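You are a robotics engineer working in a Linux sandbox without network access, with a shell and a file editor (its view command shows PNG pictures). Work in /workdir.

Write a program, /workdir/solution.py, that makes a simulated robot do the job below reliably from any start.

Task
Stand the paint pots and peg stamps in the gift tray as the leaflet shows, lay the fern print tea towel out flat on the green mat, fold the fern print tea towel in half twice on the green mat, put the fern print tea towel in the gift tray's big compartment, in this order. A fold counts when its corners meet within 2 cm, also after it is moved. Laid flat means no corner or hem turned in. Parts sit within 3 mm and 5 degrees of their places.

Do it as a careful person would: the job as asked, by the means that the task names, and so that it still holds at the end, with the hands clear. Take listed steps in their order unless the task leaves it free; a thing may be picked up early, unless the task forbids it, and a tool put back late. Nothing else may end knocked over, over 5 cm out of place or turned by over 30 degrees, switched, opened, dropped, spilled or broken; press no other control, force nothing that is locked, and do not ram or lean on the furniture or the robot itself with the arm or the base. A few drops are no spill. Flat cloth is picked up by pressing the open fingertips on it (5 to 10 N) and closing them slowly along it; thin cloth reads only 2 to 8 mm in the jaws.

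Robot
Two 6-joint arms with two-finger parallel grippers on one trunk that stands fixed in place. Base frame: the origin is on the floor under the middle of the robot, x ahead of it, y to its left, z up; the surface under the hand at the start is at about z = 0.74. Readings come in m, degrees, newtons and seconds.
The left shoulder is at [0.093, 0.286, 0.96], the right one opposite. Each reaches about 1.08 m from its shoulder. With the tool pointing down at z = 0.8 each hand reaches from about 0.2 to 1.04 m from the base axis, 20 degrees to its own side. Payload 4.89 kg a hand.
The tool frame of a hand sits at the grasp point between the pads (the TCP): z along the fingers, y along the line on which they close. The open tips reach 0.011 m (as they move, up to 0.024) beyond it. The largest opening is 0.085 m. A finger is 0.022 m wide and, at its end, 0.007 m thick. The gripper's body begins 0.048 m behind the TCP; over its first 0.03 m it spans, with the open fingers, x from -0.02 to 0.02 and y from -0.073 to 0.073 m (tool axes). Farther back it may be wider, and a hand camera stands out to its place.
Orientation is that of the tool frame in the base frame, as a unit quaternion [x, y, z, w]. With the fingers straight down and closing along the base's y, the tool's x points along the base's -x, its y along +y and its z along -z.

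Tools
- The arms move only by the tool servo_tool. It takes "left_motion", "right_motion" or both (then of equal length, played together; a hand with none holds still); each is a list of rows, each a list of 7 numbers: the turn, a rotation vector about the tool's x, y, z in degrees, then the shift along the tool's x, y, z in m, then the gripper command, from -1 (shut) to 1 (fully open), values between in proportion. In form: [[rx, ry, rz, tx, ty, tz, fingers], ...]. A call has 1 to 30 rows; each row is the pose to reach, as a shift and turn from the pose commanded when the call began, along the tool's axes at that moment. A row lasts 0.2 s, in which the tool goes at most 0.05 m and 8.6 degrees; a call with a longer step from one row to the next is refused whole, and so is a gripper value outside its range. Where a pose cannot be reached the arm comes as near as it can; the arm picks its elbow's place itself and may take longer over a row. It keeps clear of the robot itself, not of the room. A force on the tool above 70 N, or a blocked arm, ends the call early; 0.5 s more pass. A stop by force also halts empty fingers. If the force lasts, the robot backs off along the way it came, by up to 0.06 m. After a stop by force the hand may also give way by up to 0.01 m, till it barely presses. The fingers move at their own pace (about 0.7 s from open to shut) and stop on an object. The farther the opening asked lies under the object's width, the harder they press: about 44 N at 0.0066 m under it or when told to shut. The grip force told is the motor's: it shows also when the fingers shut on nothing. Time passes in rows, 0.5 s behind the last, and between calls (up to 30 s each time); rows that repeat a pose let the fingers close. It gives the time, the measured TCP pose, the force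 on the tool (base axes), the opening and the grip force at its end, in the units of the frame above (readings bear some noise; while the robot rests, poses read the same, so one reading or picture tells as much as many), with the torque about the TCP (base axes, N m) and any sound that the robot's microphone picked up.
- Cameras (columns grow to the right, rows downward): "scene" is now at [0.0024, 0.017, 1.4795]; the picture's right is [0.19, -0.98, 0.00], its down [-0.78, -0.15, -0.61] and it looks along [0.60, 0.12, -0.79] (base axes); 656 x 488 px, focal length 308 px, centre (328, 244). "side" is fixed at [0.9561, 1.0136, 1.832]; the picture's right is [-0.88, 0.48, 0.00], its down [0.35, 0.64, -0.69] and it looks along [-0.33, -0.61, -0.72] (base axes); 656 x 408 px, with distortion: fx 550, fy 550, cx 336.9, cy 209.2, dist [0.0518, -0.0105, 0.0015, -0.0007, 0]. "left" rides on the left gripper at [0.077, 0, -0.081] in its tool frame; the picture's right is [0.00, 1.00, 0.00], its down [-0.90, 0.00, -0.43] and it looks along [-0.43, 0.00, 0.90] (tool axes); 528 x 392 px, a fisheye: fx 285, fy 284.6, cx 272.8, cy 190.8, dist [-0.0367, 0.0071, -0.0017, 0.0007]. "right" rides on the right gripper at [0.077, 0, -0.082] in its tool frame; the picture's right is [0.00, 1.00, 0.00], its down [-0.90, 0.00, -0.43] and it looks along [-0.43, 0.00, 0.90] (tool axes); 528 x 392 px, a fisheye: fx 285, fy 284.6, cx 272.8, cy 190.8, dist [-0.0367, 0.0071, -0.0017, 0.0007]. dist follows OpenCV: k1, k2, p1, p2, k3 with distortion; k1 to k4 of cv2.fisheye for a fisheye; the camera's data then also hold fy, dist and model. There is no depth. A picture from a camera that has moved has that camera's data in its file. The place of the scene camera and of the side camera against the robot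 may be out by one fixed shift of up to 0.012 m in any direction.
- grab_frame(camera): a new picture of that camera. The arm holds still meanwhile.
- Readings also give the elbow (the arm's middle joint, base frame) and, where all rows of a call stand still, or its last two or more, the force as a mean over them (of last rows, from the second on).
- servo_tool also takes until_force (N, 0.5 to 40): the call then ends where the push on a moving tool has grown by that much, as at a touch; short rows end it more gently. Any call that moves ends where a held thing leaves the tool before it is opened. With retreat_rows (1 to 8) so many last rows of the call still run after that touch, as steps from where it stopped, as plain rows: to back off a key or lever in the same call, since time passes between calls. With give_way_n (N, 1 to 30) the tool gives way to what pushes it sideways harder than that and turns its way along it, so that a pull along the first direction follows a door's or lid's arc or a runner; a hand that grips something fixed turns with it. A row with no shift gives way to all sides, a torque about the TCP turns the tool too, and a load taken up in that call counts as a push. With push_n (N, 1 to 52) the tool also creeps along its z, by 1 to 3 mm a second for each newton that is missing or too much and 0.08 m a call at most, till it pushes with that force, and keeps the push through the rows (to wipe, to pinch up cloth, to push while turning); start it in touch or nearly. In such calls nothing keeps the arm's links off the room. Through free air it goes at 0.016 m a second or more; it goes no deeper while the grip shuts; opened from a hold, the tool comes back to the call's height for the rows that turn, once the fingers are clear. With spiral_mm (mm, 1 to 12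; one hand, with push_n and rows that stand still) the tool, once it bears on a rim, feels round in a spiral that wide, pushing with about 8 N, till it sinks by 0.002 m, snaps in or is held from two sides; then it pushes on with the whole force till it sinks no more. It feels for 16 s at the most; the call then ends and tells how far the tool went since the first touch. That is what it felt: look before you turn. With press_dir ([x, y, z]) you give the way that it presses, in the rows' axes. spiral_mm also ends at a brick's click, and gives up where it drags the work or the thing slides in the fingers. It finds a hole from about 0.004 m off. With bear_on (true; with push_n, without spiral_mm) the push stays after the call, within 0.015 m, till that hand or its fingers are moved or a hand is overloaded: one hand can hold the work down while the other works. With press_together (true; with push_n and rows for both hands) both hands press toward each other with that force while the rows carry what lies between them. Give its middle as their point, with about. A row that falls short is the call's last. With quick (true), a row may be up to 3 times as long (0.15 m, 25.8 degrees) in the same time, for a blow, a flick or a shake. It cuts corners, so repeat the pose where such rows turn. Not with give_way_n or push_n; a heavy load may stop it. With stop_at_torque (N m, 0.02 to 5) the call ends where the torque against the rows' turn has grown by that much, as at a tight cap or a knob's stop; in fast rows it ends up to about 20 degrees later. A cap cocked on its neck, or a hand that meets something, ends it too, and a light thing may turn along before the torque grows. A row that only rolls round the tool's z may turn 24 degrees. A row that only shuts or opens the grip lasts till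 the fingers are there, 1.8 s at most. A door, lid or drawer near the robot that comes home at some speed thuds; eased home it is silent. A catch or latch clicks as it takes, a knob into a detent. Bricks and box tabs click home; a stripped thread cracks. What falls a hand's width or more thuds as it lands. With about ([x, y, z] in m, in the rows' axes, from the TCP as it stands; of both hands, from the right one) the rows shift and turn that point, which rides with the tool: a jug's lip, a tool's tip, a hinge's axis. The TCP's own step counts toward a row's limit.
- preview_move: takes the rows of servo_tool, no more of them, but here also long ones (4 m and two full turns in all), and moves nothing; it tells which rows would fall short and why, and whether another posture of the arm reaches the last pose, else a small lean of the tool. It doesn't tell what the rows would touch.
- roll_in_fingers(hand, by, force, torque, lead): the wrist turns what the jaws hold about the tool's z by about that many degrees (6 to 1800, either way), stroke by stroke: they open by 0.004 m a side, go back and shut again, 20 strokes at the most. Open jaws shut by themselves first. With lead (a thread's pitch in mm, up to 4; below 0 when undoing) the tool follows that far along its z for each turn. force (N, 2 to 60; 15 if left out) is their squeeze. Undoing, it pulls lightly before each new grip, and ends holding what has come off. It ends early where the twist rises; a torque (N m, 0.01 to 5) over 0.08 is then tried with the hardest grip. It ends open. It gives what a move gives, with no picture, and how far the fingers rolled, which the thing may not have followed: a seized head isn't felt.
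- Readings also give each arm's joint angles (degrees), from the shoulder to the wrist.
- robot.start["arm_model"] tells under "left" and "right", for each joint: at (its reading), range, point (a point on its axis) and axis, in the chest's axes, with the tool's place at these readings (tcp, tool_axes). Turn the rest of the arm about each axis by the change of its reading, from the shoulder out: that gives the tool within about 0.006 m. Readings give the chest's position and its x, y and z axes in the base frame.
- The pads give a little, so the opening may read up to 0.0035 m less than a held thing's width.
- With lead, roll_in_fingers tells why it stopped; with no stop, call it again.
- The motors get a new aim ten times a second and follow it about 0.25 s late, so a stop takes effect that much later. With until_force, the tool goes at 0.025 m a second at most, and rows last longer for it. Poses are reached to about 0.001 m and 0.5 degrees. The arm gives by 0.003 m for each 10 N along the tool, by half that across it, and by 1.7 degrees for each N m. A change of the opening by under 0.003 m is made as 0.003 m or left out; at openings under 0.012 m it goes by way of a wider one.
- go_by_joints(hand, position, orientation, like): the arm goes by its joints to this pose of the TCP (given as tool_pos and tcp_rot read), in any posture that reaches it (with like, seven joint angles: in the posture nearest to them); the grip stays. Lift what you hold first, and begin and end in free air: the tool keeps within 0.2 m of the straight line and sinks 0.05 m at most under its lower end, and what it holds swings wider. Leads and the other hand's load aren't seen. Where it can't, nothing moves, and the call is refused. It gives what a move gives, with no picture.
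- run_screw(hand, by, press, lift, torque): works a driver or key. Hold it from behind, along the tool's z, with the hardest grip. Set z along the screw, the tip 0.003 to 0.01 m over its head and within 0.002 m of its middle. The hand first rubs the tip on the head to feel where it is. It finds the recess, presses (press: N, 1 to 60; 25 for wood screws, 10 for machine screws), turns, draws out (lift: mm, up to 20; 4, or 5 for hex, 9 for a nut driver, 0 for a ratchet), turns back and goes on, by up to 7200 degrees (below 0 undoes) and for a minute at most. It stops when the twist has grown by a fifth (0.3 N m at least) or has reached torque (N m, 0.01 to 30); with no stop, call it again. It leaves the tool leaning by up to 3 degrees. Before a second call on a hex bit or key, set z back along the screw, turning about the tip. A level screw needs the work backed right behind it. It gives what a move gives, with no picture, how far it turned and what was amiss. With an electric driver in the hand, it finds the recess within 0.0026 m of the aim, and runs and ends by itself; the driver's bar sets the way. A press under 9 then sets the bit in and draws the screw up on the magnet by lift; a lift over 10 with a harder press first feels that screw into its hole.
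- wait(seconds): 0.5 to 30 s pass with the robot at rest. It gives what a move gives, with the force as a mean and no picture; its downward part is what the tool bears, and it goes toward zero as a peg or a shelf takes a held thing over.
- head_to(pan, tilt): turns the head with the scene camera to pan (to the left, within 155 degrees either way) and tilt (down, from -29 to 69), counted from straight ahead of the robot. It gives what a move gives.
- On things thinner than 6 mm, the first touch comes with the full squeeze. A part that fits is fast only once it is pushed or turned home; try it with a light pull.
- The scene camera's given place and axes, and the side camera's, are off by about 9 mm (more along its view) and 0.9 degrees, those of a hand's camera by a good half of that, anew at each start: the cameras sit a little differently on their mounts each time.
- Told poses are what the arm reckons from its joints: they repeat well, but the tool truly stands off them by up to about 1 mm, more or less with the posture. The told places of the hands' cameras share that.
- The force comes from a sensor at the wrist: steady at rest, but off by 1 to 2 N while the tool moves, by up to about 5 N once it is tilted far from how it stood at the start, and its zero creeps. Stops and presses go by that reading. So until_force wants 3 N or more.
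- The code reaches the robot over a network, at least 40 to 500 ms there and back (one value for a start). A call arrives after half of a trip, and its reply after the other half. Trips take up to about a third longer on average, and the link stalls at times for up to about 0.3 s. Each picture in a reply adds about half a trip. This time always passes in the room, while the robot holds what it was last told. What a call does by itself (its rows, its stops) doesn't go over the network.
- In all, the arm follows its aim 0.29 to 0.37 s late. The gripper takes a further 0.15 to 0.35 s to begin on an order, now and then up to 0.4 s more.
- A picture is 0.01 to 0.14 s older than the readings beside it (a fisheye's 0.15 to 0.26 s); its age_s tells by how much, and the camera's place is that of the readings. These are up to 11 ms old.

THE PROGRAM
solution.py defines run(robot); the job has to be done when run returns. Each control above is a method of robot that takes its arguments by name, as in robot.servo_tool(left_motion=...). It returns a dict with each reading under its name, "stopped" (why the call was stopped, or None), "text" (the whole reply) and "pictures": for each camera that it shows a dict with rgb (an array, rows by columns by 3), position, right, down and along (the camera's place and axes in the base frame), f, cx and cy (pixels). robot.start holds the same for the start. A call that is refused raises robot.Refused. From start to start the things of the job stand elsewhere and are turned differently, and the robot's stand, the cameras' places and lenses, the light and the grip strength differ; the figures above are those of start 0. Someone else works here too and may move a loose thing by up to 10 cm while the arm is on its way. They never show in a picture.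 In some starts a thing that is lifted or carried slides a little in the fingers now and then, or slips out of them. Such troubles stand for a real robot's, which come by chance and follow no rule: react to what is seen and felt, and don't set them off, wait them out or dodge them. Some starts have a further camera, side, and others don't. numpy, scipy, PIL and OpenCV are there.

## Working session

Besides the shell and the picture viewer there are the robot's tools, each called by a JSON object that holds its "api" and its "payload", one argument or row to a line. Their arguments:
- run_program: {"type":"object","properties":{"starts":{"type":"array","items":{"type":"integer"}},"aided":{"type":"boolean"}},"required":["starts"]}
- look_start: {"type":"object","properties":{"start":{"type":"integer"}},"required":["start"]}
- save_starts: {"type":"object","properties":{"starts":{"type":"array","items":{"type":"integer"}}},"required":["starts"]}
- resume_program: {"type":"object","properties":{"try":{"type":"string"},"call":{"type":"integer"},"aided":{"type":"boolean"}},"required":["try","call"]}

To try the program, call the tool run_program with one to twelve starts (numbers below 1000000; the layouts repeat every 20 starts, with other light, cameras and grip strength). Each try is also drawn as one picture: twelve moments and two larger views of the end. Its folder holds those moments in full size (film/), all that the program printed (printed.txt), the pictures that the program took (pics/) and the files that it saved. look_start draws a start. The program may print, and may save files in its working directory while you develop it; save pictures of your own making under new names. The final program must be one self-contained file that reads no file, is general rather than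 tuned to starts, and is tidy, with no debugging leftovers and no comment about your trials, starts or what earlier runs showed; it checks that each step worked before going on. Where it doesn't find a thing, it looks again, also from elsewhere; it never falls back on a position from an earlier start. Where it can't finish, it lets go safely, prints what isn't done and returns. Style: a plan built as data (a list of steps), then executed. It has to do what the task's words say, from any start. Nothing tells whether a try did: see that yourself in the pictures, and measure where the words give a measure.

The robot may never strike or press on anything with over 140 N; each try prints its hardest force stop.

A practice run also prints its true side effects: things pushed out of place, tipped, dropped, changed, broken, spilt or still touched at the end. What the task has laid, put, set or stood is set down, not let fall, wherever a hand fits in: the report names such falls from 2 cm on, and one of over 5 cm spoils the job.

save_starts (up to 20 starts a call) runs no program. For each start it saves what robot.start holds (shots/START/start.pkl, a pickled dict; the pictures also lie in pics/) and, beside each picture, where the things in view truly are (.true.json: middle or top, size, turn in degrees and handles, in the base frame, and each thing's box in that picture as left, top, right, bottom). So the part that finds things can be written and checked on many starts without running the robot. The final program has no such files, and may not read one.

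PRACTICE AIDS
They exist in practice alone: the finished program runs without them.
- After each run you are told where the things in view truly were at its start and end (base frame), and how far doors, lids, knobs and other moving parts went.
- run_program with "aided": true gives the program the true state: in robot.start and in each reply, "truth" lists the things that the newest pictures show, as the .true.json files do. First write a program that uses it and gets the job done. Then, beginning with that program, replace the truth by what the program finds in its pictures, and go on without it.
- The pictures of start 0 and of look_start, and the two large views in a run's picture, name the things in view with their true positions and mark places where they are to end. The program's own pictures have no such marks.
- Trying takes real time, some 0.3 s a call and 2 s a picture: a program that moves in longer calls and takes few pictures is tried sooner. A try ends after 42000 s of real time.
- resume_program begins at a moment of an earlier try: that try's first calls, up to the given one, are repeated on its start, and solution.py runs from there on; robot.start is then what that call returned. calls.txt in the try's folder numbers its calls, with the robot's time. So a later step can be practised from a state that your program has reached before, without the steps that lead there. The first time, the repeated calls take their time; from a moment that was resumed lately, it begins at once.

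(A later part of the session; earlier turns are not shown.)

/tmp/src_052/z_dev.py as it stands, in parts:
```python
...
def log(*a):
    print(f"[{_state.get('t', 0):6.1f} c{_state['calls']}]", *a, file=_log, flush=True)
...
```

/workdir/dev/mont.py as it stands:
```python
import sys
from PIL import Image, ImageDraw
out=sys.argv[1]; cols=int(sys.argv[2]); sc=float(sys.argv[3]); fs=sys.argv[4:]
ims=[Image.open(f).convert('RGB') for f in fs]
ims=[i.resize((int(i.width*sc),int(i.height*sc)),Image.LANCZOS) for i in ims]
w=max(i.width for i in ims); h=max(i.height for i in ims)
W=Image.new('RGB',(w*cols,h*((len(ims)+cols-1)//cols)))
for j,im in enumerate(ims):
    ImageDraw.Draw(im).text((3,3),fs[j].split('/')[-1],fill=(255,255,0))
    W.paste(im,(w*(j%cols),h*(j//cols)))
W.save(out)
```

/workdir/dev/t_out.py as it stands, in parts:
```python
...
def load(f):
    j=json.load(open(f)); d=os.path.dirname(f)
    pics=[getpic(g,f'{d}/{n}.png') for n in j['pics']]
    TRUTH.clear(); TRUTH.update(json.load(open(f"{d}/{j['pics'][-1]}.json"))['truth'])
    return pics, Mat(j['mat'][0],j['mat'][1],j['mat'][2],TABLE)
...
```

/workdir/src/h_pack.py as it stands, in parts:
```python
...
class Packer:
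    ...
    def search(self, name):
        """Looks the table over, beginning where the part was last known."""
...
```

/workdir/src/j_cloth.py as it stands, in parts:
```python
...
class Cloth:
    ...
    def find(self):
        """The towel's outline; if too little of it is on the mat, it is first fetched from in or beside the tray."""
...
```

```bash
cd /workdir; for d in runs/053_*; do echo "== $d"; awk '/STEP fold the towel in half again/{f=1} f&&/ pinch /{printf "%s %s y%s t%s w%s | ", $0~/left/?"L":"R", "", $(NF-11), $(NF-9), $(NF-7)} f&&/FOLD/{sub(/.*FOLD/,""); print substr($0,1,100); f=0}' $d/log.txt | head -8; done; grep -n -A22 "STEP fold the towel in half again" runs/053_start22/log.txt | head -40 | cut -c1-220
```

```text
== runs/053_start22
L  yyaw ttilt ww | R  yyaw ttilt ww |  ab 8 cd 17 bc 203 da 195 ac 211 bd 188 [195.3 199.6 216.8 219.8] [ 5.2  8.3 17.3 36.9] False
== runs/053_start23
== runs/053_start25
L  yyaw ttilt ww | R  yyaw ttilt ww |  ab 46 cd 158 bc 89 da 276 ac 134 bd 234 [210.  250.7 251.8 272.5] [ 5.  49.6  6.  66.4] False
L  yyaw ttilt ww | R  yyaw ttilt ww |  ab 27 cd 43 bc 81 da 62 ac 105 bd 40 [160.4 185.7 219.1 224.6] [23.7 18.6 12.3  4.3] False
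L  yyaw ttilt ww | R  yyaw ttilt ww |  ab 45 cd 30 bc 30 da 3 ac 33 bd 42 [152.7 180.  194.9 233.2] [ 9.9  9.  11.9  1.6] False
L  yyaw ttilt ww | R  yyaw ttilt ww |  ab 40 cd 14 bc 27 da 12 ac 25 bd 31 [147.1 170.5 207.2 218.3] [ 6.1 10.2  4.   9.3] False
L  yyaw ttilt ww | R  yyaw ttilt ww |  ab 34 cd 13 bc 28 da 5 ac 17 bd 30 [145.8 167.  217.8 223.1] [8.3 7.2 9.  4.1] True
== runs/053_start26
== runs/053_start29
L  yyaw ttilt ww | R  yyaw ttilt ww |  ab 12 cd 14 bc 41 da 31 ac 43 bd 28 [149.6 160.2 218.8 227.5] [ 8.1 15.4  5.7  1.9] True
== runs/053_start31
L  yyaw ttilt ww | R  yyaw ttilt ww |  ab 27 cd 77 bc 178 da 258 ac 204 bd 233 [205.5 207.4 213.2 251.3] [ 2.3  6.8 15.  55.8] False
L  yyaw ttilt ww | R  yyaw ttilt ww |  ab 9 cd 16 bc 3 da 12 ac 8 bd 18 [147.7 160.7 218.1 222.3] [6.1 6.1 5.4 2.3] True
== runs/053_start32
L  yyaw ttilt ww | R  yyaw ttilt ww |  ab 12 cd 26 bc 67 da 53 ac 79 bd 41 [155.6 158.9 218.4 238. ] [15.2 12.7 16.7  2.4] False
L  yyaw ttilt ww | R  yyaw ttilt ww |  ab 39 cd 8 bc 93 da 122 ac 129 bd 85 [164.4 177.1 224.6 264.1] [ 9.  37.9 15.8  9.8] False
L  yyaw ttilt ww | R  yyaw ttilt ww |  ab 22 cd 20 bc 62 da 23 ac 42 bd 42 [153.8 160.2 221.6 228.6] [13.1 16.7  9.1  6.9] True
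L  yyaw ttilt ww | R  yyaw ttilt ww |  ab 31 cd 2 bc 24 da 13 ac 14 bd 25 [146.2 152.1 216.  221.5] [7.5 3.2 5.  8.2] True
== runs/053_start34
L  yyaw ttilt ww | R  yyaw ttilt ww |  ab 39 cd 72 bc 170 da 144 ac 209 bd 106 [199.5 210.2 223.2 230. ] [30.3  1.4 18.3 41.2] False
L  yyaw ttilt ww | R  yyaw ttilt ww |  ab 13 cd 15 bc 29 da 54 ac 42 bd 41 [148.  168.7 216.  232.4] [ 6.9 17.4  6.3  3.7] False
L  yyaw ttilt ww | R  yyaw ttilt ww |  ab 32 cd 45 bc 24 da 14 ac 37 bd 35 [151.2 181.5 203.2 220.5] [13.9  8.1  8.2  2.2] False
== runs/053_start35
L  yyaw ttilt ww | R  yyaw ttilt ww |  ab 18 cd 3 bc 125 da 145 ac 143 bd 127 [158.5 198.8 242.8 247.6] [16.1 21.5 16.   5.5] False
L  yyaw ttilt ww | R  yyaw ttilt ww |  ab 31 cd 43 bc 13 da 9 ac 40 bd 32 [152.9 185.7 200.5 229.9] [10.8 11.8 12.7  0.5] False
L  yyaw ttilt ww | R  yyaw ttilt ww |  ab 24 cd 28 bc 71 da 32 ac 51 bd 52 [163.9 164.1 227.5 242. ] [12.  28.3 15.6  2.5] False
L  yyaw ttilt ww | R  yyaw ttilt ww |  ab 33 cd 8 bc 65 da 76 ac 70 bd 68 [158.3 158.9 220.1 235.9] [16.1 14.7 15.3  1.3] False
L  yyaw ttilt ww | R  yyaw ttilt ww |  ab 42 cd 7 bc 64 da 30 ac 27 bd 64 [151.  154.4 220.2 233.3] [10.9 17.3  6.1 11. ] False
== runs/053_start37
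L  yyaw ttilt ww | R  yyaw ttilt ww |  ab 12 cd 7 bc 21 da 31 ac 26 bd 27 [151.2 155.  217.4 231.6] [ 7.6 15.1  7.1  2.7] False
L  yyaw ttilt ww | R  yyaw ttilt ww |  ab 92 cd 36 bc 183 da 64 ac 99 bd 148 [155.2 211.5 223.5 249.5] [ 8.  10.9 10.9  1.8] False
== runs/053_start38
L  yyaw ttilt ww | R  yyaw ttilt ww |  ab 39 cd 30 bc 3 da 11 ac 38 bd 32 [151.1 187.4 200.9 227.7] [ 8.7 11.1  9.5  1.2] False
L  yyaw ttilt ww | R  yyaw ttilt ww |  ab 40 cd 59 bc 198 da 111 ac 166 bd 140 [193.  198.6 208.8 235.3] [20.4  1.2 18.6 35.3] False
== runs/053_start39
L  yyaw ttilt ww | R  yyaw ttilt ww |  ab 29 cd 10 bc 18 da 11 ac 15 bd 20 [149.  152.1 217.  226.6] [4.8 7.1 5.5 4.1] True
281:[ 785.5 c376] STEP fold the towel in half again
282-[ 792.1 c378]    pic p087_left
283-[ 792.1 c378]    shift [-0.2 -0. ]
284-[ 795.7 c380]    pic p088_right
285-[ 795.7 c380]    shift [-0.9 -0.9]
286-[ 808.3 c385]    pic p089_left
287-[ 808.3 c385] pinch left [709.6  70.1] yaw -168 tilt 8 w 0.0024 took 23 b [-115, -198, 16]
288-[ 808.3 c385] pinch right [602.8  47. ] yaw 12 tilt 8 w 0.0024 took 23 b [9, 198, 1]
289-[ 845.1 c401]    pic p090_left
290-[ 847.8 c403]    pic p091_left
291-[ 850.3 c405]    pic p092_left
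292-[ 850.3 c405] o08 area 0.32 [0.3, 0.7, 2.5, 4.0] [251. 218.] T [[669, -89, 741], [663, -84, 743], [483, 10, 741], [493, -4, 741]] open 0.34 top 0.769 sides [8, 203, 17, 195]
293-[ 850.3 c405] FOLD ab 8 cd 17 bc 203 da 195 ac 211 bd 188 [195.3 199.6 216.8 219.8] [ 5.2  8.3 17.3 36.9] False
294-[ 850.3 c405] FAILED the corners of the fold don't meet
295-[ 850.3 c405] put_down ()
296-[ 855.2 c408]    pic p093_left
297-[ 857.7 c410]    pic p094_left
298-[ 860.5 c412]    pic p095_left
299-[ 860.5 c412] o09 area 0.32 [0.3, 0.9, 2.4, 3.6] [252. 218.] T [[669, -89, 741], [663, -84, 743], [483, 10, 741], [493, -4, 741]] open 0.34 top 0.769 sides [8, 203, 17, 195]
300-[ 860.5 c412] STEP lay the towel out flat on the mat
301-[ 863.6 c414]    pic p096_left
302-[ 866.2 c416]    pic p097_left
303-[ 868.7 c418]    pic p098_left
```

```bash
cd /workdir; ls runs | tail -45 | tr '\n' ' '; for n in 040 041 042 043 044 045 046 047 048 049 050 051 052; do for d in runs/${n}_*; do echo "== $d"; grep -E "pinch|FOLD|combed" $d/log.txt | cut -c1-150 | head -12; done; done
```

```text
029_start7 030_start7 031_start7 032_start0 032_start1 032_start10 032_start13 032_start16 032_start18 032_start4 032_start6 032_start7 032_start8 033_start0 034_start0 035_start0 036_start0 037_start0 038_start0 039_start0 040_start0 041_start0 042_start0 043_start0 044_start0 045_start0 046_start0 047_start0 048_start0 049_start0 050_start0 051_start0 052_start0 053_start22 053_start23 053_start25 053_start26 053_start29 053_start31 053_start32 053_start34 053_start35 053_start37 053_start38 053_start39 == runs/040_start0
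== runs/041_start0
== runs/042_start0
[ 325.0 c15] pinch left [557.2 268.3] yaw -90 tilt 0 w 0.0036 took 22 b [20, -100, 0]
[ 325.0 c15] pinch right [ 555.6 -130.6] yaw 90 tilt 0 w 0.0029 took 22 d [20, -100, 0]
== runs/043_start0
[ 324.1 c15] pinch left [556.8 268.8] yaw -90 tilt 0 w 0.004 took 21 b [18, -102, 0]
[ 324.1 c15] pinch right [ 556.2 -130.9] yaw 90 tilt 0 w 0.0029 took 21 d [19, -100, 0]
[ 370.5 c41] pinch left [493.3  69.1] yaw 4 tilt 0 w 0.0036 took 16 b [50, 176, 0]
== runs/044_start0
[ 325.1 c15] pinch left [557.  269.2] yaw -90 tilt 0 w 0.004 took 22 b [17, -102, 0]
[ 325.1 c15] pinch right [ 556.5 -131. ] yaw 90 tilt 0 w 0.0032 took 22 d [19, -100, 0]
[ 375.7 c43] pinch left [560.3  73.1] yaw -165 tilt 12 w 0.0036 took 19 b [-95, -176, 22]
[ 375.7 c43] pinch right [462.8  47.9] yaw 15 tilt 12 w 0.004 took 19 a [29, -170, -4]
== runs/045_start0
[ 321.5 c15] pinch left [557.  268.9] yaw -90 tilt 0 w 0.0025 took 18 b [18, -113, 0]
[ 321.5 c15] pinch right [ 556.1 -130.7] yaw 90 tilt 0 w 0.0025 took 18 a [19, 113, 1]
[ 380.4 c48] pinch left [556.4  72.8] yaw -167 tilt 12 w 0.0047 took 23 b [-117, -173, 28]
[ 380.4 c48] pinch right [451.9  50.4] yaw 12 tilt 12 w 0.004 took 23 a [25, -170, -3]
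== runs/046_start0
[ 373.7 c13] pinch left [505.   62.1] yaw 13 tilt 0 w 0.0036 took 16 b [68, 183, 0]
== runs/047_start0
== runs/048_start0
== runs/049_start0
[ 379.2 c15] pinch left [551.5  72. ] yaw -168 tilt 8 w 0.004 took 22 d [-114, 198, 18]
[ 379.2 c15] pinch right [448.1  50. ] yaw 12 tilt 8 w 0.0044 took 22 b [8, 200, 3]
== runs/050_start0
[ 435.1 c14] pinch left [582.9   3.4] yaw -91 tilt 5 w 0.004 took 18 a [-71, -159, 14]
== runs/051_start0
== runs/052_start0
[ 384.7 c16] pinch left [552.2  71.3] yaw -168 tilt 8 w 0.0025 took 27 b [-116, -200, 17]
[ 384.7 c16] pinch right [448.3  49.1] yaw 12 tilt 8 w 0.0047 took 27 b [12, 199, 3]
[ 400.8 c22] s02 combed [2.5, 4.4] a186/-71 b197/-68 c198/-68 d198/-63
[ 424.7 c36] FOLD ab 12 cd 6 bc 2 da 15 ac 13 bd 5 [150.6 150.6 217.5 220.9] [3.9 3.4 7.4 5. ] a(522,-80,1) b(512,-87,3) c(512,-88,1) d(508,-84,1)
```

```bash
cd /workdir; cat > dev/t_p2.py <<'E'
import glob, re, json, numpy as np, sys
def C(d,p): return np.array(json.load(open(f'{d}/{p}.json'))['truth']['fern print tea towel']['own_corners'])*1000
for d in sorted(glob.glob('runs/053_*'))+['runs/049_start0','runs/052_start0','runs/045_start0','runs/044_start0']:
    L=open(d+'/log.txt').read().split('\n'); pics=[]
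    for i,l in enumerate(L):
        m=re.search(r'pic (p\d+_\w+)',l)
        if m: pics.append(m.group(1))
        if 'pinch left' in l and 'pinch right' in L[i+1]:
            a,b=C(d,pics[-2]),C(d,pics[-1])
            S=np.linalg.norm(a-np.roll(a,-1,0),axis=1)
            if np.sort(S)[1]>60: continue
            k=[0,2] if S[0]>S[1] else [1,3]
            S2=np.linalg.norm(b-np.roll(b,-1,0),axis=1)
            z=[(a[j,2]+a[(j+1)%4,2])/2-740 for j in k]
            o=np.argsort(z)
            w=[re.search(r' w (\S+)',x).group(1) for x in (l,L[i+1])]
            res=next((x for x in L[i:] if 'FOLD' in x),'')
            print(d[5:], l[:14], 'w',w,'z',np.round(np.array(z)[o],1),'len',S[k][o].round(),'gathered low/up',(S[k]-S2[k])[o].round(), res[res.find('ab'):][:28])
E
python dev/t_p2.py
```

```text
053_start22 [ 808.3 c385]  w ['0.0024', '0.0024'] z [1.  3.5] len [436. 435.] gathered low/up [22. 32.] ab 8 cd 17 bc 203 da 195 ac 
053_start22 [1609.0 c767]  w ['0.0396', '0.04'] z [ 2.5 10. ] len [435. 428.] gathered low/up [ 2. -1.] 
053_start22 [1637.9 c784]  w ['0.008', '0.002'] z [2. 6.] len [433. 429.] gathered low/up [3. 5.] 
053_start22 [1707.1 c813]  w ['0.0056', '0.0028'] z [ 2. 14.] len [413. 424.] gathered low/up [6. 3.] 
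053_start23 [3989.8 c2134] w ['0.004', '0.0029'] z [ 1.  11.5] len [429. 410.] gathered low/up [-0.  6.] ab 435 cd 411 bc 9 da 34 ac 
053_start23 [7543.2 c3952] w ['0.0036', '0.0023'] z [ 1.  15.5] len [435. 411.] gathered low/up [ 2. -3.] 
053_start25 [ 797.2 c383]  w ['0.0019', '0.0027'] z [1. 6.] len [435. 434.] gathered low/up [32. 34.] ab 46 cd 158 bc 89 da 276 ac
053_start25 [1755.7 c824]  w ['0.0035', '0.0027'] z [ 4.5 11. ] len [432. 428.] gathered low/up [36. 35.] ab 27 cd 43 bc 81 da 62 ac 1
053_start25 [2090.8 c987]  w ['0.0035', '0.0043'] z [1.  4.5] len [433. 419.] gathered low/up [33. 35.] ab 45 cd 30 bc 30 da 3 ac 33
053_start25 [2533.3 c1193] w ['0.0024', '0.0035'] z [ 2.  14.5] len [431. 431.] gathered low/up [43. 44.] ab 40 cd 14 bc 27 da 12 ac 2
053_start25 [5831.4 c2730] w ['0.0032', '0.0027'] z [1. 8.] len [433. 428.] gathered low/up [1. 5.] ab 433 cd 416 bc 6 da 27 ac 
053_start25 [5950.4 c2788] w ['0.0032', '0.0041'] z [1.  4.5] len [418. 420.] gathered low/up [ 3. -2.] ab 433 cd 416 bc 6 da 27 ac 
053_start25 [7961.2 c3739] w ['0.0019', '0.0032'] z [ 3.5 10. ] len [433. 416.] gathered low/up [3. 3.] ab 421 cd 428 bc 31 da 38 ac
053_start25 [9958.3 c4652] w ['0.0024', '0.0043'] z [2. 5.] len [421. 428.] gathered low/up [35. 32.] ab 34 cd 13 bc 28 da 5 ac 17
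053_start29 [8472.3 c4311] w ['0.0039', '0.0025'] z [10.  13.5] len [430. 420.] gathered low/up [23. 38.] ab 12 cd 14 bc 41 da 31 ac 4
053_start31 [ 786.5 c424]  w ['0.0031', '0.0027'] z [1. 2.] len [436. 434.] gathered low/up [29. 36.] ab 27 cd 77 bc 178 da 258 ac
053_start31 [1255.5 c683]  w ['0.002', '0.0031'] z [1.  2.5] len [435. 425.] gathered low/up [ 1. -0.] ab 437 cd 412 bc 29 da 13 ac
053_start31 [4151.2 c2178] w ['0.0041', '0.0044'] z [ 3.  16.5] len [437. 412.] gathered low/up [39. 46.] ab 9 cd 16 bc 3 da 12 ac 8 b
053_start32 [ 865.8 c381]  w ['0.0039', '0.0033'] z [1.  4.5] len [434. 434.] gathered low/up [35. 37.] ab 12 cd 26 bc 67 da 53 ac 7
053_start32 [1285.2 c566]  w ['0.0039', '0.0033'] z [1.5 8. ] len [437. 430.] gathered low/up [33. 38.] ab 39 cd 8 bc 93 da 122 ac 1
053_start32 [1751.0 c772]  w ['0.0036', '0.0024'] z [1.  6.5] len [434. 429.] gathered low/up [33. 38.] ab 22 cd 20 bc 62 da 23 ac 4
053_start32 [3080.6 c1367] w ['0.006', '0.0036'] z [1. 8.] len [434. 423.] gathered low/up [ 5. -2.] ab 432 cd 421 bc 10 da 15 ac
053_start32 [3147.6 c1396] w ['0.0048', '0.0024'] z [1.  5.5] len [436. 421.] gathered low/up [13.  6.] ab 432 cd 421 bc 10 da 15 ac
053_start32 [5314.6 c2337] w ['0.0051', '0.0036'] z [1. 6.] len [432. 421.] gathered low/up [ 2. -3.] ab 426 cd 419 bc 18 da 23 ac
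053_start32 [5379.9 c2366] w ['0.0063', '0.006'] z [1.  4.5] len [424. 417.] gathered low/up [ 1. -4.] ab 426 cd 419 bc 18 da 23 ac
053_start32 [5447.7 c2395] w ['0.0075', '0.0051'] z [1. 3.] len [425. 411.] gathered low/up [ 9. -8.] ab 426 cd 419 bc 18 da 23 ac
053_start32 [6315.8 c2777] w ['0.0405', '0.0399'] z [ 2.  10.5] len [419. 426.] gathered low/up [7. 2.] ab 417 cd 431 bc 17 da 15 ac
053_start32 [6350.8 c2794] w ['0.0033', '0.0033'] z [2.  8.5] len [413. 424.] gathered low/up [5. 6.] ab 417 cd 431 bc 17 da 15 ac
053_start32 [6417.6 c2823] w ['0.0039', '0.0033'] z [6. 9.] len [423. 414.] gathered low/up [-3.  6.] ab 417 cd 431 bc 17 da 15 ac
053_start32 [7210.2 c3176] w ['0.0033', '0.006'] z [2.  9.5] len [431. 417.] gathered low/up [32. 33.] ab 31 cd 2 bc 24 da 13 ac 14
053_start34 [2241.6 c1151] w ['0.0023', '0.0027'] z [1.  3.5] len [433. 432.] gathered low/up [21. 41.] ab 39 cd 72 bc 170 da 144 ac
053_start34 [2813.3 c1441] w ['0.0036', '0.0027'] z [2. 4.] len [434. 428.] gathered low/up [24. 36.] ab 13 cd 15 bc 29 da 54 ac 4
053_start34 [3297.8 c1693] w ['0.0021', '0.0071'] z [ 2.5 10. ] len [430. 421.] gathered low/up [ 0. -0.] ab 433 cd 430 bc 18 da 5 ac 
053_start34 [3700.9 c1904] w ['0.0399', '0.0399'] z [ 2.  11.5] len [433. 430.] gathered low/up [ 3. -0.] ab 423 cd 435 bc 17 da 6 ac 
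053_start34 [3730.2 c1921] w ['0.0036', '0.0021'] z [2.  9.5] len [431. 430.] gathered low/up [0. 4.] ab 423 cd 435 bc 17 da 6 ac 
053_start34 [4597.8 c2371] w ['0.0023', '0.0021'] z [1.  6.5] len [435. 423.] gathered low/up [ 3. -1.] ab 427 cd 430 bc 13 da 15 ac
053_start34 [4907.1 c2535] w ['0.0023', '0.004'] z [1.  6.5] len [430. 427.] gathered low/up [-3. -0.] ab 400 cd 433 bc 38 da 12 ac
053_start34 [6321.1 c3262] w ['0.0032', '0.0036'] z [1.5 6.5] len [433. 400.] gathered low/up [43. 42.] ab 32 cd 45 bc 24 da 14 ac 3
053_start35 [ 738.9 c368]  w ['0.0029', '0.0024'] z [1. 3.] len [434. 432.] gathered low/up [26. 30.] ab 18 cd 3 bc 125 da 145 ac 
053_start35 [1252.8 c629]  w ['0.0048', '0.0048'] z [ 1.  10.5] len [434. 429.] gathered low/up [31. 31.] ab 31 cd 43 bc 13 da 9 ac 40
053_start35 [5526.6 c2782] w ['0.0024', '0.0019'] z [2.  3.5] len [426. 408.] gathered low/up [ 3. -3.] ab 410 cd 430 bc 40 da 17 ac
053_start35 [6153.7 c3097] w ['0.0036', '0.0024'] z [ 1. 11.] len [430. 410.] gathered low/up [29. 38.] ab 24 cd 28 bc 71 da 32 ac 5
053_start35 [8034.4 c4042] w ['0.0043', '0.0029'] z [1. 8.] len [430. 408.] gathered low/up [28. 33.] ab 33 cd 8 bc 65 da 76 ac 70
053_start35 [8484.5 c4274] w ['0.0036', '0.0029'] z [ 1.5 12. ] len [426. 428.] gathered low/up [36. 38.] ab 42 cd 7 bc 64 da 30 ac 27
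053_start37 [2144.2 c1333] w ['0.0031', '0.0024'] z [3.5 7.5] len [434. 431.] gathered low/up [38. 38.] ab 12 cd 7 bc 21 da 31 ac 26
053_start37 [3734.1 c2113] w ['0.0027', '0.0027'] z [3.5 6.5] len [420. 431.] gathered low/up [35. 35.] ab 92 cd 36 bc 183 da 64 ac 
053_start37 [6740.0 c3612] w ['0.0037', '0.0027'] z [ 4.5 14.5] len [429. 414.] gathered low/up [5. 4.] ab 429 cd 415 bc 26 da 33 ac
053_start37 [6797.0 c3641] w ['0.0027', '0.0041'] z [ 4.5 13.5] len [415. 407.] gathered low/up [ 3. -2.] ab 429 cd 415 bc 26 da 33 ac
053_start38 [ 888.5 c406]  w ['0.0036', '0.0036'] z [1. 2.] len [436. 432.] gathered low/up [38. 40.] ab 39 cd 30 bc 3 da 11 ac 38
053_start38 [3083.4 c1365] w ['0.0032', '0.0043'] z [ 3.5 10.5] len [436. 416.] gathered low/up [40. 41.] ab 40 cd 59 bc 198 da 111 ac
053_start39 [4169.9 c2108] w ['0.0032', '0.0063'] z [5.  9.5] len [430. 417.] gathered low/up [34. 42.] ab 29 cd 10 bc 18 da 11 ac 1
049_start0 [ 379.2 c15] p w ['0.004', '0.0044'] z [1. 2.] len [437. 434.] gathered low/up [34. 33.] 
052_start0 [ 384.7 c16] p w ['0.0025', '0.0047'] z [1. 2.] len [437. 434.] gathered low/up [33. 35.] ab 12 cd 6 bc 2 da 15 ac 13 
045_start0 [ 380.4 c48] p w ['0.0047', '0.004'] z [1. 2.] len [437. 434.] gathered low/up [88. 92.] 
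044_start0 [ 375.7 c43] p w ['0.0036', '0.004'] z [1.  1.5] len [438. 433.] gathered low/up [80. 88.] 
```

```bash
cd /workdir; cat src/a_head.py; python - <<'E'
import json,glob,numpy as np
for s in range(20):
    T={}
    for f in glob.glob(f'shots/{s}/**/*.true.json',recursive=True):
        j=json.load(open(f)); 
        for t in (j['things'] if isinstance(j,dict) else j): T[t['name']]=t
    if s==0: print({k:{a:b for a,b in v.items() if a in('size','yaw')} for k,v in T.items() if 'pot' not in k and 'stamp' not in k})
    g=lambda n: next(v for k,v in T.items() if n in k)
    print(s,*[f"{n} {np.round(np.array(g(n)['centre'][:2])*1000).astype(int)} {g(n).get('yaw')}" for n in ('mat','gift tray','board','leaflet') if any(n in k for k in T)])
E
for d in runs/032_* runs/053_*; do echo $d $(grep -m1 -E "flat\? True|FLAT" $d/log.txt | cut -c1-100); done
```

```text
"""Packs the gift set: stands the pots and stamps in the tray, then spreads, folds and adds the towel.

Lengths are in metres and angles in degrees, in the robot's base frame.
"""
import collections
import contextlib
import functools

import cv2
import numpy as np
from scipy import ndimage
from scipy.optimize import least_squares
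from scipy.sparse import coo_matrix, csgraph
from scipy.spatial.transform import Rotation

HANDS = ("left", "right")
UP = np.array([0.0, 0.0, 1.0])
TABLE = 0.74  # height of the table top
WIDE = 0.085  # the largest opening


class Trouble(Exception):
    """A step didn't work out."""


# ---------------------------------------------------------------- geometry

def turn(axis, degrees):
    return Rotation.from_euler(axis, degrees, degrees=True).as_matrix()


def tool(yaw=0.0, pitch=0.0, roll=0.0):
    """Tool axes: fingers down and camera toward the robot at zero; pitch swings the tips away from the camera."""
    return turn("z", yaw) @ turn("y", -pitch) @ turn("x", roll) @ np.diag([-1.0, 1.0, -1.0])


def yaw_of(axes):
    return float(np.degrees(np.arctan2(-axes[0, 1], axes[1, 1])))


def leaning(lean):
    """The turn that swings fingers which point down toward a level vector, by as many degrees as it is long."""
    return Rotation.from_rotvec([lean[1], -lean[0], 0.0], degrees=True).as_matrix()


def between(first, last, share):
    """Tool axes part of the way from first to last, turning by way of zero yaw, where the wrist has room."""
    yaws = yaw_of(first), yaw_of(last)
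    lean, last_lean = turn("z", -yaws[0]) @ first, turn("z", -yaws[1]) @ last
    change = Rotation.from_matrix(lean.T @ last_lean).as_rotvec()
    return turn("z", yaws[0] + share * (yaws[1] - yaws[0])) @ lean @ Rotation.from_rotvec(share * change).as_matrix()


def unit(v):
    v = np.asarray(v, float)
    return v / max(np.linalg.norm(v), 1e-12)


def heading(v):
    return float(np.degrees(np.arctan2(v[1], v[0])))


def direction(degrees):
    return np.array([np.cos(np.radians(degrees)), np.sin(np.radians(degrees))])


def left_of(v):
    return np.array([-v[1], v[0]])


def wrap(degrees, period=360.0):
    return (degrees + period / 2) % period - period / 2


def at(xy, z):
    xy = np.asarray(xy, float)[..., :2]
    return np.concatenate([xy, np.broadcast_to(z, xy.shape[:-1])[..., None]], -1)


def distance(a, b):
    return float(np.linalg.norm(np.asarray(a) - np.asarray(b)))


def tip_reach(width):
    """How far the fingertips stand beyond the TCP at an opening."""
    return float(np.interp(width, [0.02, 0.03, 0.04, 0.06, WIDE], [0.0235, 0.023, 0.0218, 0.018, 0.0101]))


{'gift tray': {'size': [0.26, 0.32, 0.028], 'yaw': -98.0}, 'fern print tea towel': {}, 'green mat': {'size': [0.52, 0.38], 'yaw': -90.0}, "gift tray's big compartment": {'size': [0.25, 0.19], 'yaw': -98.0}, 'small parts board': {'size': [0.16, 0.26, 0.009], 'yaw': -87.0}, 'gift set leaflet': {'size': [0.42, 0.193, 0.265], 'yaw': -89.0}}
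runs/032_start0 [ 295.6 c141] flat? True [287. 292.1 432.6 433. ] [2.6 4.1 6.1 2.5]
runs/032_start1
runs/032_start10 [ 473.5 c212] flat? True [288.2 299.7 429.9 434.4] [4.7 0.4 3.6 5.6]
runs/032_start13 [ 309.5 c170] flat? True [294.2 296.4 434.4 438.4] [3.7 3. 3.3 6.6]
runs/032_start16
runs/032_start18
runs/032_start4
runs/032_start6
runs/032_start7 [ 281.4 c138] flat? True [289.9 295.6 432.9 435.4] [14.2 1.9 7.7 6.2]
runs/032_start8 [ 265.8 c141] flat? True [294.5 295.5 431.3 437.6] [5.1 5.8 7.9 3.8]
runs/053_start22 [ 724.9 c345] flat? True [296.3 296.6 434.6 435.3] [4.4 3.4 2.5 7.9]
runs/053_start23 [3904.4 c2082] flat? True [284.6 296.4 425.3 430.9] [15.5 0.9 13.2 10. ]
runs/053_start25 [ 717.1 c345] flat? True [296.9 298. 433.9 435.2] [7.4 3.7 0.9 8.9]
runs/053_start26
runs/053_start29 [8399.0 c4273] flat? True [288.4 295.4 423.4 435.1] [11. 9.2 3.7 6.7]
runs/053_start31 [ 711.3 c384] flat? True [295.3 296.7 435.9 439. ] [4.7 0.9 2.6 6.5]
runs/053_start32 [ 778.2 c343] flat? True [291.7 294. 431.1 435.1] [3.8 4.6 2.8 8.9]
runs/053_start34 [2172.3 c1111] flat? True [290.3 293. 430.8 433.3] [6.1 2.6 1.4 8. ]
runs/053_start35 [ 664.5 c330] flat? True [290.3 299.8 430.7 435.5] [5.5 8.4 2.8 8.7]
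runs/053_start37 [2072.3 c1293] flat? True [292.9 296.4 432. 435.9] [5.9 1. 2.8 9.4]
runs/053_start38 [ 807.2 c368] flat? True [294.3 296.9 434.6 437. ] [5.7 1.7 3.9 8.1]
runs/053_start39 [4096.1 c2070] flat? True [288. 292.4 427.3 430.5] [16. 1.7 5.2 9. ]Traceback (most recent call last):
  File "<stdin>", line 9, in <module>
KeyError: 'centre'
```

View /workdir/start0/pics/000_side.png

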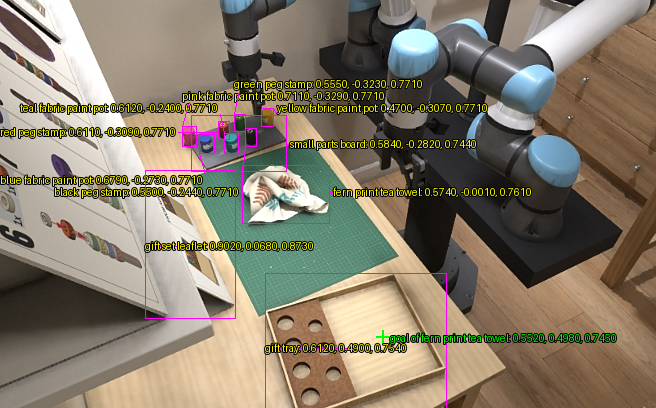

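```bash
cd /workdir; python - <<'E'
import json,glob,numpy as np
for s in range(20):
    T={}
    for f in glob.glob(f'shots/{s}/**/*.true.json',recursive=True):
        j=json.load(open(f)); 
        for t in (j['things'] if isinstance(j,dict) else j): T[t['name']]=t
    if s==0: print(T['green mat'], T['fern print tea towel'])
    c=lambda v: next((v[k] for k in ('centre','middle','top','place','position') if k in v),[0,0])
    print(s,*[f"{n[:9]} {np.round(np.array(c(T[n])[:2])*1000).astype(int)} {T[n].get('yaw')} |" for n in ('green mat','gift tray','small parts board','gift set leaflet') if n in T])
E
cat dev/lib.py | head -40
```

```text
{'name': 'green mat', 'top': [0.575, 0.07, 0.74], 'size': [0.52, 0.38], 'yaw': -90.0} {'name': 'fern print tea towel', 'centre': [0.574, -0.001, 0.761], 'corners': [[0.479, -0.048, 0.741], [0.631, -0.075, 0.771], [0.685, 0.059, 0.75], [0.48, 0.116, 0.744]], 'top_z': 0.818, 'own_corners': [[0.685, 0.059, 0.75], [0.612, -0.033, 0.741], [0.479, -0.048, 0.741], [0.48, 0.116, 0.744]], 'lies_open': 0.24, 'box': [42, 128, 121, 237]}
0 green mat [575  70] -90.0 | gift tray [612 490] -98.0 | small par [ 584 -282] -87.0 | gift set  [902  68] -89.0 |
1 green mat [775 -80] -90.0 | gift tray [741 354] -82.0 | small par [ 785 -440] -90.0 |
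2 green mat [725  70] -90.0 | gift tray [713 503] 99.0 | small par [ 739 -293] -86.0 |
3 green mat [775 -30] -90.0 | gift tray [825 397] 77.0 |
4 green mat [575  70] -90.0 | gift tray [587 496] -75.0 | small par [ 585 -290] -90.0 |
5 green mat [675  70] -90.0 | gift tray [717 508] -102.0 | small par [ 685 -290] -90.0 |
6 green mat [775  20] -90.0 | gift tray [829 452] -99.0 | small par [ 785 -340] -90.0 |
7 green mat [675  70] -90.0 | gift tray [734 566] 127.0 | small par [ 685 -290] -90.0 |
8 green mat [775 -30] -90.0 | gift tray [841 408] 87.0 | small par [ 785 -390] -90.0 |
9 green mat [725 -30] -90.0 | gift tray [792 438] -167.0 |
10 green mat [625  70] -90.0 | gift tray [739 500] 75.0 | small par [ 637 -308] -82.0 |
11 green mat [725  70] -90.0 | gift tray [735 531] -90.0 | small par [ 735 -290] -90.0 |
12 green mat [675 -30] -90.0 | gift tray [718 428] -72.0 | small par [ 685 -390] -90.0 |
13 green mat [575 -30] -90.0 | gift tray [581 391] -178.0 | small par [ 585 -390] -90.0 | gift set  [900 -67] -95.0 |
14 green mat [775  20] -90.0 | gift tray [797 433] 81.0 | small par [ 780 -333] -89.0 |
15 green mat [575  70] -90.0 | gift tray [541 496] -178.0 | small par [ 586 -272] -92.0 |
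16 green mat [675 -30] -90.0 | gift tray [744 445] 140.0 | small par [ 685 -390] -90.0 |
17 green mat [725  70] -90.0 | gift tray [775 519] 101.0 | small par [ 735 -290] -90.0 |
18 green mat [675 -80] -90.0 | gift tray [708 360] -86.0 | small par [ 685 -440] -90.0 |
19 green mat [725 -30] -90.0 | gift tray [719 379] 89.0 | small par [ 735 -390] -90.0 |
import sys, json, glob, pickle, time
sys.path.insert(0,'/workdir/dev')
from PIL import Image
def load_src(names, g):
    for n in names: exec(compile(open(f'/workdir/src/{n}.py').read(), n, 'exec'), g)
import numpy as np
def raw(f):
    c=json.load(open(f.replace('.png','.json'))); c['rgb']=np.array(Image.open(f).convert('RGB')); return c
def getpic(g,f,mount=None,bal=None):
    d=raw(f); p=g['Picture'](d,mount if mount is not None else (np.array(d['mount']) if 'mount' in d else None),bal if bal is not None else (np.array(d['balance']) if 'balance' in d else None))
    if 'tcp' in d: p.hide_gripper(np.array(d['tcp']),np.array(d['tcp_axes']),d['width'])
    return p
```

```bash
cd /workdir; for n in 044 045 046 047 048 049; do echo "== $n"; grep -v -e "pic p" -e shift runs/${n}_start0/log.txt | cut -c1-190 | tail -14; done; python dev/mont.py dev/m.png 4 0.55 runs/053_start22/o07.png runs/053_start22/o08.png runs/053_start25/o07.png runs/053_start25/o08.png runs/053_start32/o07.png runs/053_start32/o08.png runs/053_start38/o07.png runs/053_start38/o08.png
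```

```text
== 044
[ 325.1 c16] s01 shut [4.0, 3.2] a103/-218 b102/216 c103/218 d100/-219
[ 328.1 c18] s02 hung [4.0, 2.9] a105/-217 b103/214 c102/219 d105/-213
[ 333.2 c21] s03 beyond [4.0, 2.9] a104/-218 b103/214 c103/219 d106/-214
[ 339.3 c24] s04 tail [4.0, 2.9] a105/-218 b103/215 c102/220 d101/-218
[ 356.3 c34] o02 area 0.49 [0.4, 0.6, 0.7, 0.9] [150. 441.] T [[494, -164, 742], [403, 259, 741], [404, 264, 741], [498, -164, 741]] open 0.49 top 0.756 sides [433, 5, 438, 4]
[ 356.3 c34] ab 433 cd 438 bc 5 da 4 ac 437 bd 434 [135.6 152.4 431.9 437.5] a(494,-164,2) b(403,259,1) c(404,264,1) d(498,-164,1)
[ 375.7 c43] pinch left [560.3  73.1] yaw -165 tilt 12 w 0.0036 took 19 b [-95, -176, 22]
[ 375.7 c43] pinch right [462.8  47.9] yaw 15 tilt 12 w 0.004 took 19 a [29, -170, -4]
[ 375.7 c44] s05 shut [3.6, 4.0] a171/-74 b174/-53 c185/-46 d172/-71
[ 379.3 c46] s06 hung [3.6, 4.0] a169/-86 b175/-32 c191/-18 d172/-81
[ 387.8 c50] s07 beyond [3.6, 4.0] a169/-88 b174/-34 c191/-19 d173/-83
[ 394.1 c53] s08 tail [3.6, 3.6] a159/-92 b176/-51 c186/-46 d162/-90
[ 410.8 c63] o03 area 0.28 [0.3, 1.4, 1.5, 3.3] [183. 223.] T [[436, -91, 744], [418, -50, 744], [408, -45, 741], [433, -89, 744]] open 0.28 top 0.768 sides [45, 12, 51, 4]
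[ 410.8 c63] ab 45 cd 51 bc 12 da 4 ac 54 bd 42 [154.1 179.2 198.1 224.7] a(436,-91,4) b(418,-50,4) c(408,-45,1) d(433,-89,4)
== 045
[ 357.3 c39] o02 area 0.51 [0.3, 0.5, 0.6, 0.8] [154. 439.] T [[483, -166, 743], [391, 258, 741], [395, 263, 741], [484, -165, 741]] open 0.51 top 0.748 sides [434, 6, 437, 2]
[ 357.3 c39] ab 434 cd 437 bc 6 da 2 ac 438 bd 433 [147.7 150.6 436.5 438.2] a(483,-166,3) b(391,258,1) c(395,263,1) d(484,-165,1)
[ 357.3 c39] line [431.7  45.8] [576.6  77.7] 12.401973452553484 0.4381514007626712
[ 380.4 c48] pinch left [556.4  72.8] yaw -167 tilt 12 w 0.0047 took 23 b [-117, -173, 28]
[ 380.4 c48] pinch right [451.9  50.4] yaw 12 tilt 12 w 0.004 took 23 a [25, -170, -3]
[ 380.4 c49] s07 shut [4.7, 4.0] a170/-75 b172/-70 c177/-66 d172/-75
[ 384.3 c51]    stop: stopped in row 2 (left hand): touch  ([0.5616, 0.0743, 0.7879], [-2.4, -0.6, -0.5], 0.0032) ([0.4464, 0.049, 0.7887], [3.9, 0.8, -0.4], 0.0036)
[ 385.4 c53] stretch 0.105 -> 0.104 of 0.113 [0.0032, 0.0036] ['a [-118, 167, 48]', 'a [25, -167, 18]']
[ 385.4 c54] s09 taut [3.2, 3.6] a169/-73 b172/-72 c178/-66 d173/-74
[ 388.7 c56] s10 hung [3.2, 3.6] a173/-73 b173/-76 c192/-67 d182/-79
[ 397.3 c60] s11 beyond [3.2, 3.6] a173/-72 b178/-71 c194/-62 d185/-75
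[ 403.6 c63] s12 tail [3.2, 3.6] a162/-78 b171/-86 c186/-77 d176/-75
[ 420.5 c73] o03 area 0.25 [2.5, 3.2, 4.2, 4.3] [223. 157.] T [[434, -80, 741], [425, -88, 741], [410, -79, 741], [420, -77, 741]] open 0.25 top 0.777 sides [12, 17, 10, 14]
[ 420.5 c73] ab 12 cd 10 bc 17 da 14 ac 24 bd 12 [142.7 158.4 203.2 226.3] a(434,-80,1) b(425,-88,1) c(410,-79,1) d(420,-77,1)
== 046
[ 349.2 c0] resumed 045_start0:174 349.2 set()
[ 357.4 c6] o01 area 0.51 [0.2, 0.3, 0.9, 1.0] [154. 440.] T [[483, -166, 743], [391, 258, 741], [395, 263, 741], [484, -165, 741]] open 0.51 top 0.748 sides [434, 6, 437, 2]
[ 357.4 c6] line [431.7  45.8] [576.5  77.6] 12.408726677227255 0.4386902895974333
[ 373.7 c13] pinch left [505.   62.1] yaw 13 tilt 0 w 0.0036 took 16 b [68, 183, 0]
[ 373.7 c14] s01 shut [3.6] a183/72 b183/68 c187/64 d182/71
[ 377.2 c16] s02 hung [3.6] a185/63 b190/48 c208/35 d190/60
[ 386.5 c20] s03 beyond [3.6] a186/60 b189/49 c208/32 d190/58
[ 392.9 c23] s04 tail [3.6] a187/72 b188/58 c203/43 d188/69
[ 406.2 c32] o02 area 0.27 [1.3, 1.9, 3.9, 5.1] [232. 164.] T [[409, 143, 741], [408, 129, 741], [393, 114, 742], [407, 140, 741]] open 0.26 top 0.764 sides [14, 21, 30, 4]
[ 406.2 c32] ab 14 cd 30 bc 21 da 4 ac 33 bd 11 [145.8 164.1 219.7 219.9] a(409,143,1) b(408,129,1) c(393,114,2) d(407,140,1)
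== 047
[ 349.2 c0] resumed 045_start0:174 349.2 set()
[ 357.4 c6] o01 area 0.51 [0.2, 0.4, 0.5, 0.7] [154. 441.] T [[483, -166, 743], [391, 258, 741], [395, 263, 741], [484, -165, 741]] open 0.51 top 0.748 sides [434, 6, 437, 2]
[ 374.7 c15] s01 share 0.25 F [8, 8] [62.3, 64.4] a204/-67 b200/-67 c204/-63 d203/-65
[ 377.3 c17] s02 share 0.5 F [11, 10] [41.2, 41.2] a197/-63 b193/-65 c197/-61 d196/-62
[ 380.7 c19] s03 share 0.7 F [10, 10] [24.3, 23.9] a184/-67 b182/-66 c187/-62 d184/-66
[ 383.3 c21] s04 share 0.85 F [10, 8] [12.0, 12.0] a183/-67 b180/-63 c183/-59 d183/-65
[ 385.6 c23] s05 share 1.0 F [11, 6] [4.0, 4.7] a178/-75 b171/-68 c176/-63 d178/-73
[ 387.5 c25] s06 lift 0.02 [3.6, 4.7] a173/-79 b171/-65 c176/-60 d177/-75
[ 389.7 c27] s07 lift 0.08 [3.6, 4.7] a165/-72 b159/-51 c164/-46 d169/-68
[ 392.3 c29] s08 lift 0.22 [3.6, 4.7] a185/-61 b169/-28 c186/-14 d190/-56
[ 398.3 c31] s09 waited [3.6, 4.7] a185/-60 b169/-27 c186/-13 d190/-56
== 048
[ 349.2 c0] resumed 045_start0:174 349.2 set()
[ 357.4 c6] o01 area 0.51 [0.3, 0.4, 0.7, 0.8] [154. 440.] T [[483, -166, 743], [391, 258, 741], [395, 263, 741], [484, -165, 741]] open 0.51 top 0.748 sides [434, 6, 437, 2]
[ 373.4 c15] s01 share 0.25 F [9, 10] [29.6, 30.8] a212/-62 b209/-63 c213/-58 d212/-61
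[ 375.4 c17] s02 share 0.5 F [9, 9] [19.9, 21.3] a206/-65 b203/-62 c206/-59 d205/-64
[ 377.4 c19] s03 share 0.7 F [9, 10] [10.1, 11.6] a201/-63 b198/-64 c202/-59 d200/-62
[ 379.4 c21] s04 share 0.85 F [9, 9] [5.5, 6.1] a200/-62 b198/-65 c202/-60 d201/-61
[ 385.8 c23] s05 share 1.0 F [9, 9] [3.6, 6.1] a200/-62 b198/-65 c202/-60 d201/-61
[ 387.6 c25] s06 lift 0.02 [3.6, 6.1] a200/-64 b199/-62 c203/-57 d201/-63
[ 389.8 c27] s07 lift 0.08 [3.6, 6.1] a185/-63 b185/-60 c188/-56 d186/-62
[ 392.4 c29] s08 lift 0.22 [3.6, 6.1] a201/-61 b200/-58 c210/-49 d208/-56
[ 398.5 c31] s09 waited [3.6, 6.1] a201/-60 b200/-58 c210/-49 d208/-55
== 049
[ 349.2 c0] resumed 045_start0:174 349.2 set()
[ 357.4 c6] o01 area 0.51 [0.4, 0.6, 0.7, 0.8] [154. 439.] T [[483, -166, 743], [391, 258, 741], [395, 263, 741], [484, -165, 741]] open 0.51 top 0.748 sides [434, 6, 437, 2]
[ 357.4 c6] line [431.6  46. ] [576.6  77.9] 12.379978961279113 0.4375098014444013
[ 379.2 c15] pinch left [551.5  72. ] yaw -168 tilt 8 w 0.004 took 22 d [-114, 198, 18]
[ 379.2 c15] pinch right [448.1  50. ] yaw 12 tilt 8 w 0.0044 took 22 b [8, 200, 3]
[ 379.2 c16] s01 shut [4.0, 4.4] a201/-61 b199/-64 c203/-59 d200/-59
[ 380.9 c18] stretch 0.104 -> 0.104 of 0.104 [0.004, 0.0044] ['b [-108, -196, 40]', 'b [10, 196, 23]']
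[ 380.9 c19] s03 taut [4.0, 4.4] a200/-62 b198/-60 c202/-56 d199/-61
[ 384.5 c21] s04 hung [4.0, 4.4] a201/-65 b200/-63 c207/-56 d205/-60
[ 393.2 c25] s05 beyond [4.0, 4.4] a200/-64 b200/-64 c208/-58 d205/-63
[ 399.8 c28] s06 tail [4.0, 4.4] a194/-69 b204/-61 c205/-61 d203/-62
[ 416.5 c38] o02 area 0.26 [0.7, 1.1, 1.4, 1.9] [154. 223.] T [[422, -70, 741], [412, -62, 744], [411, -61, 742], [413, -63, 741]] open 0.26 top 0.755 sides [13, 2, 3, 11]
[ 416.5 c38] ab 13 cd 3 bc 2 da 11 ac 14 bd 3 [151.2 153.3 218.3 221.6] a(422,-70,1) b(412,-62,4) c(411,-61,2) d(413,-63,1)
```

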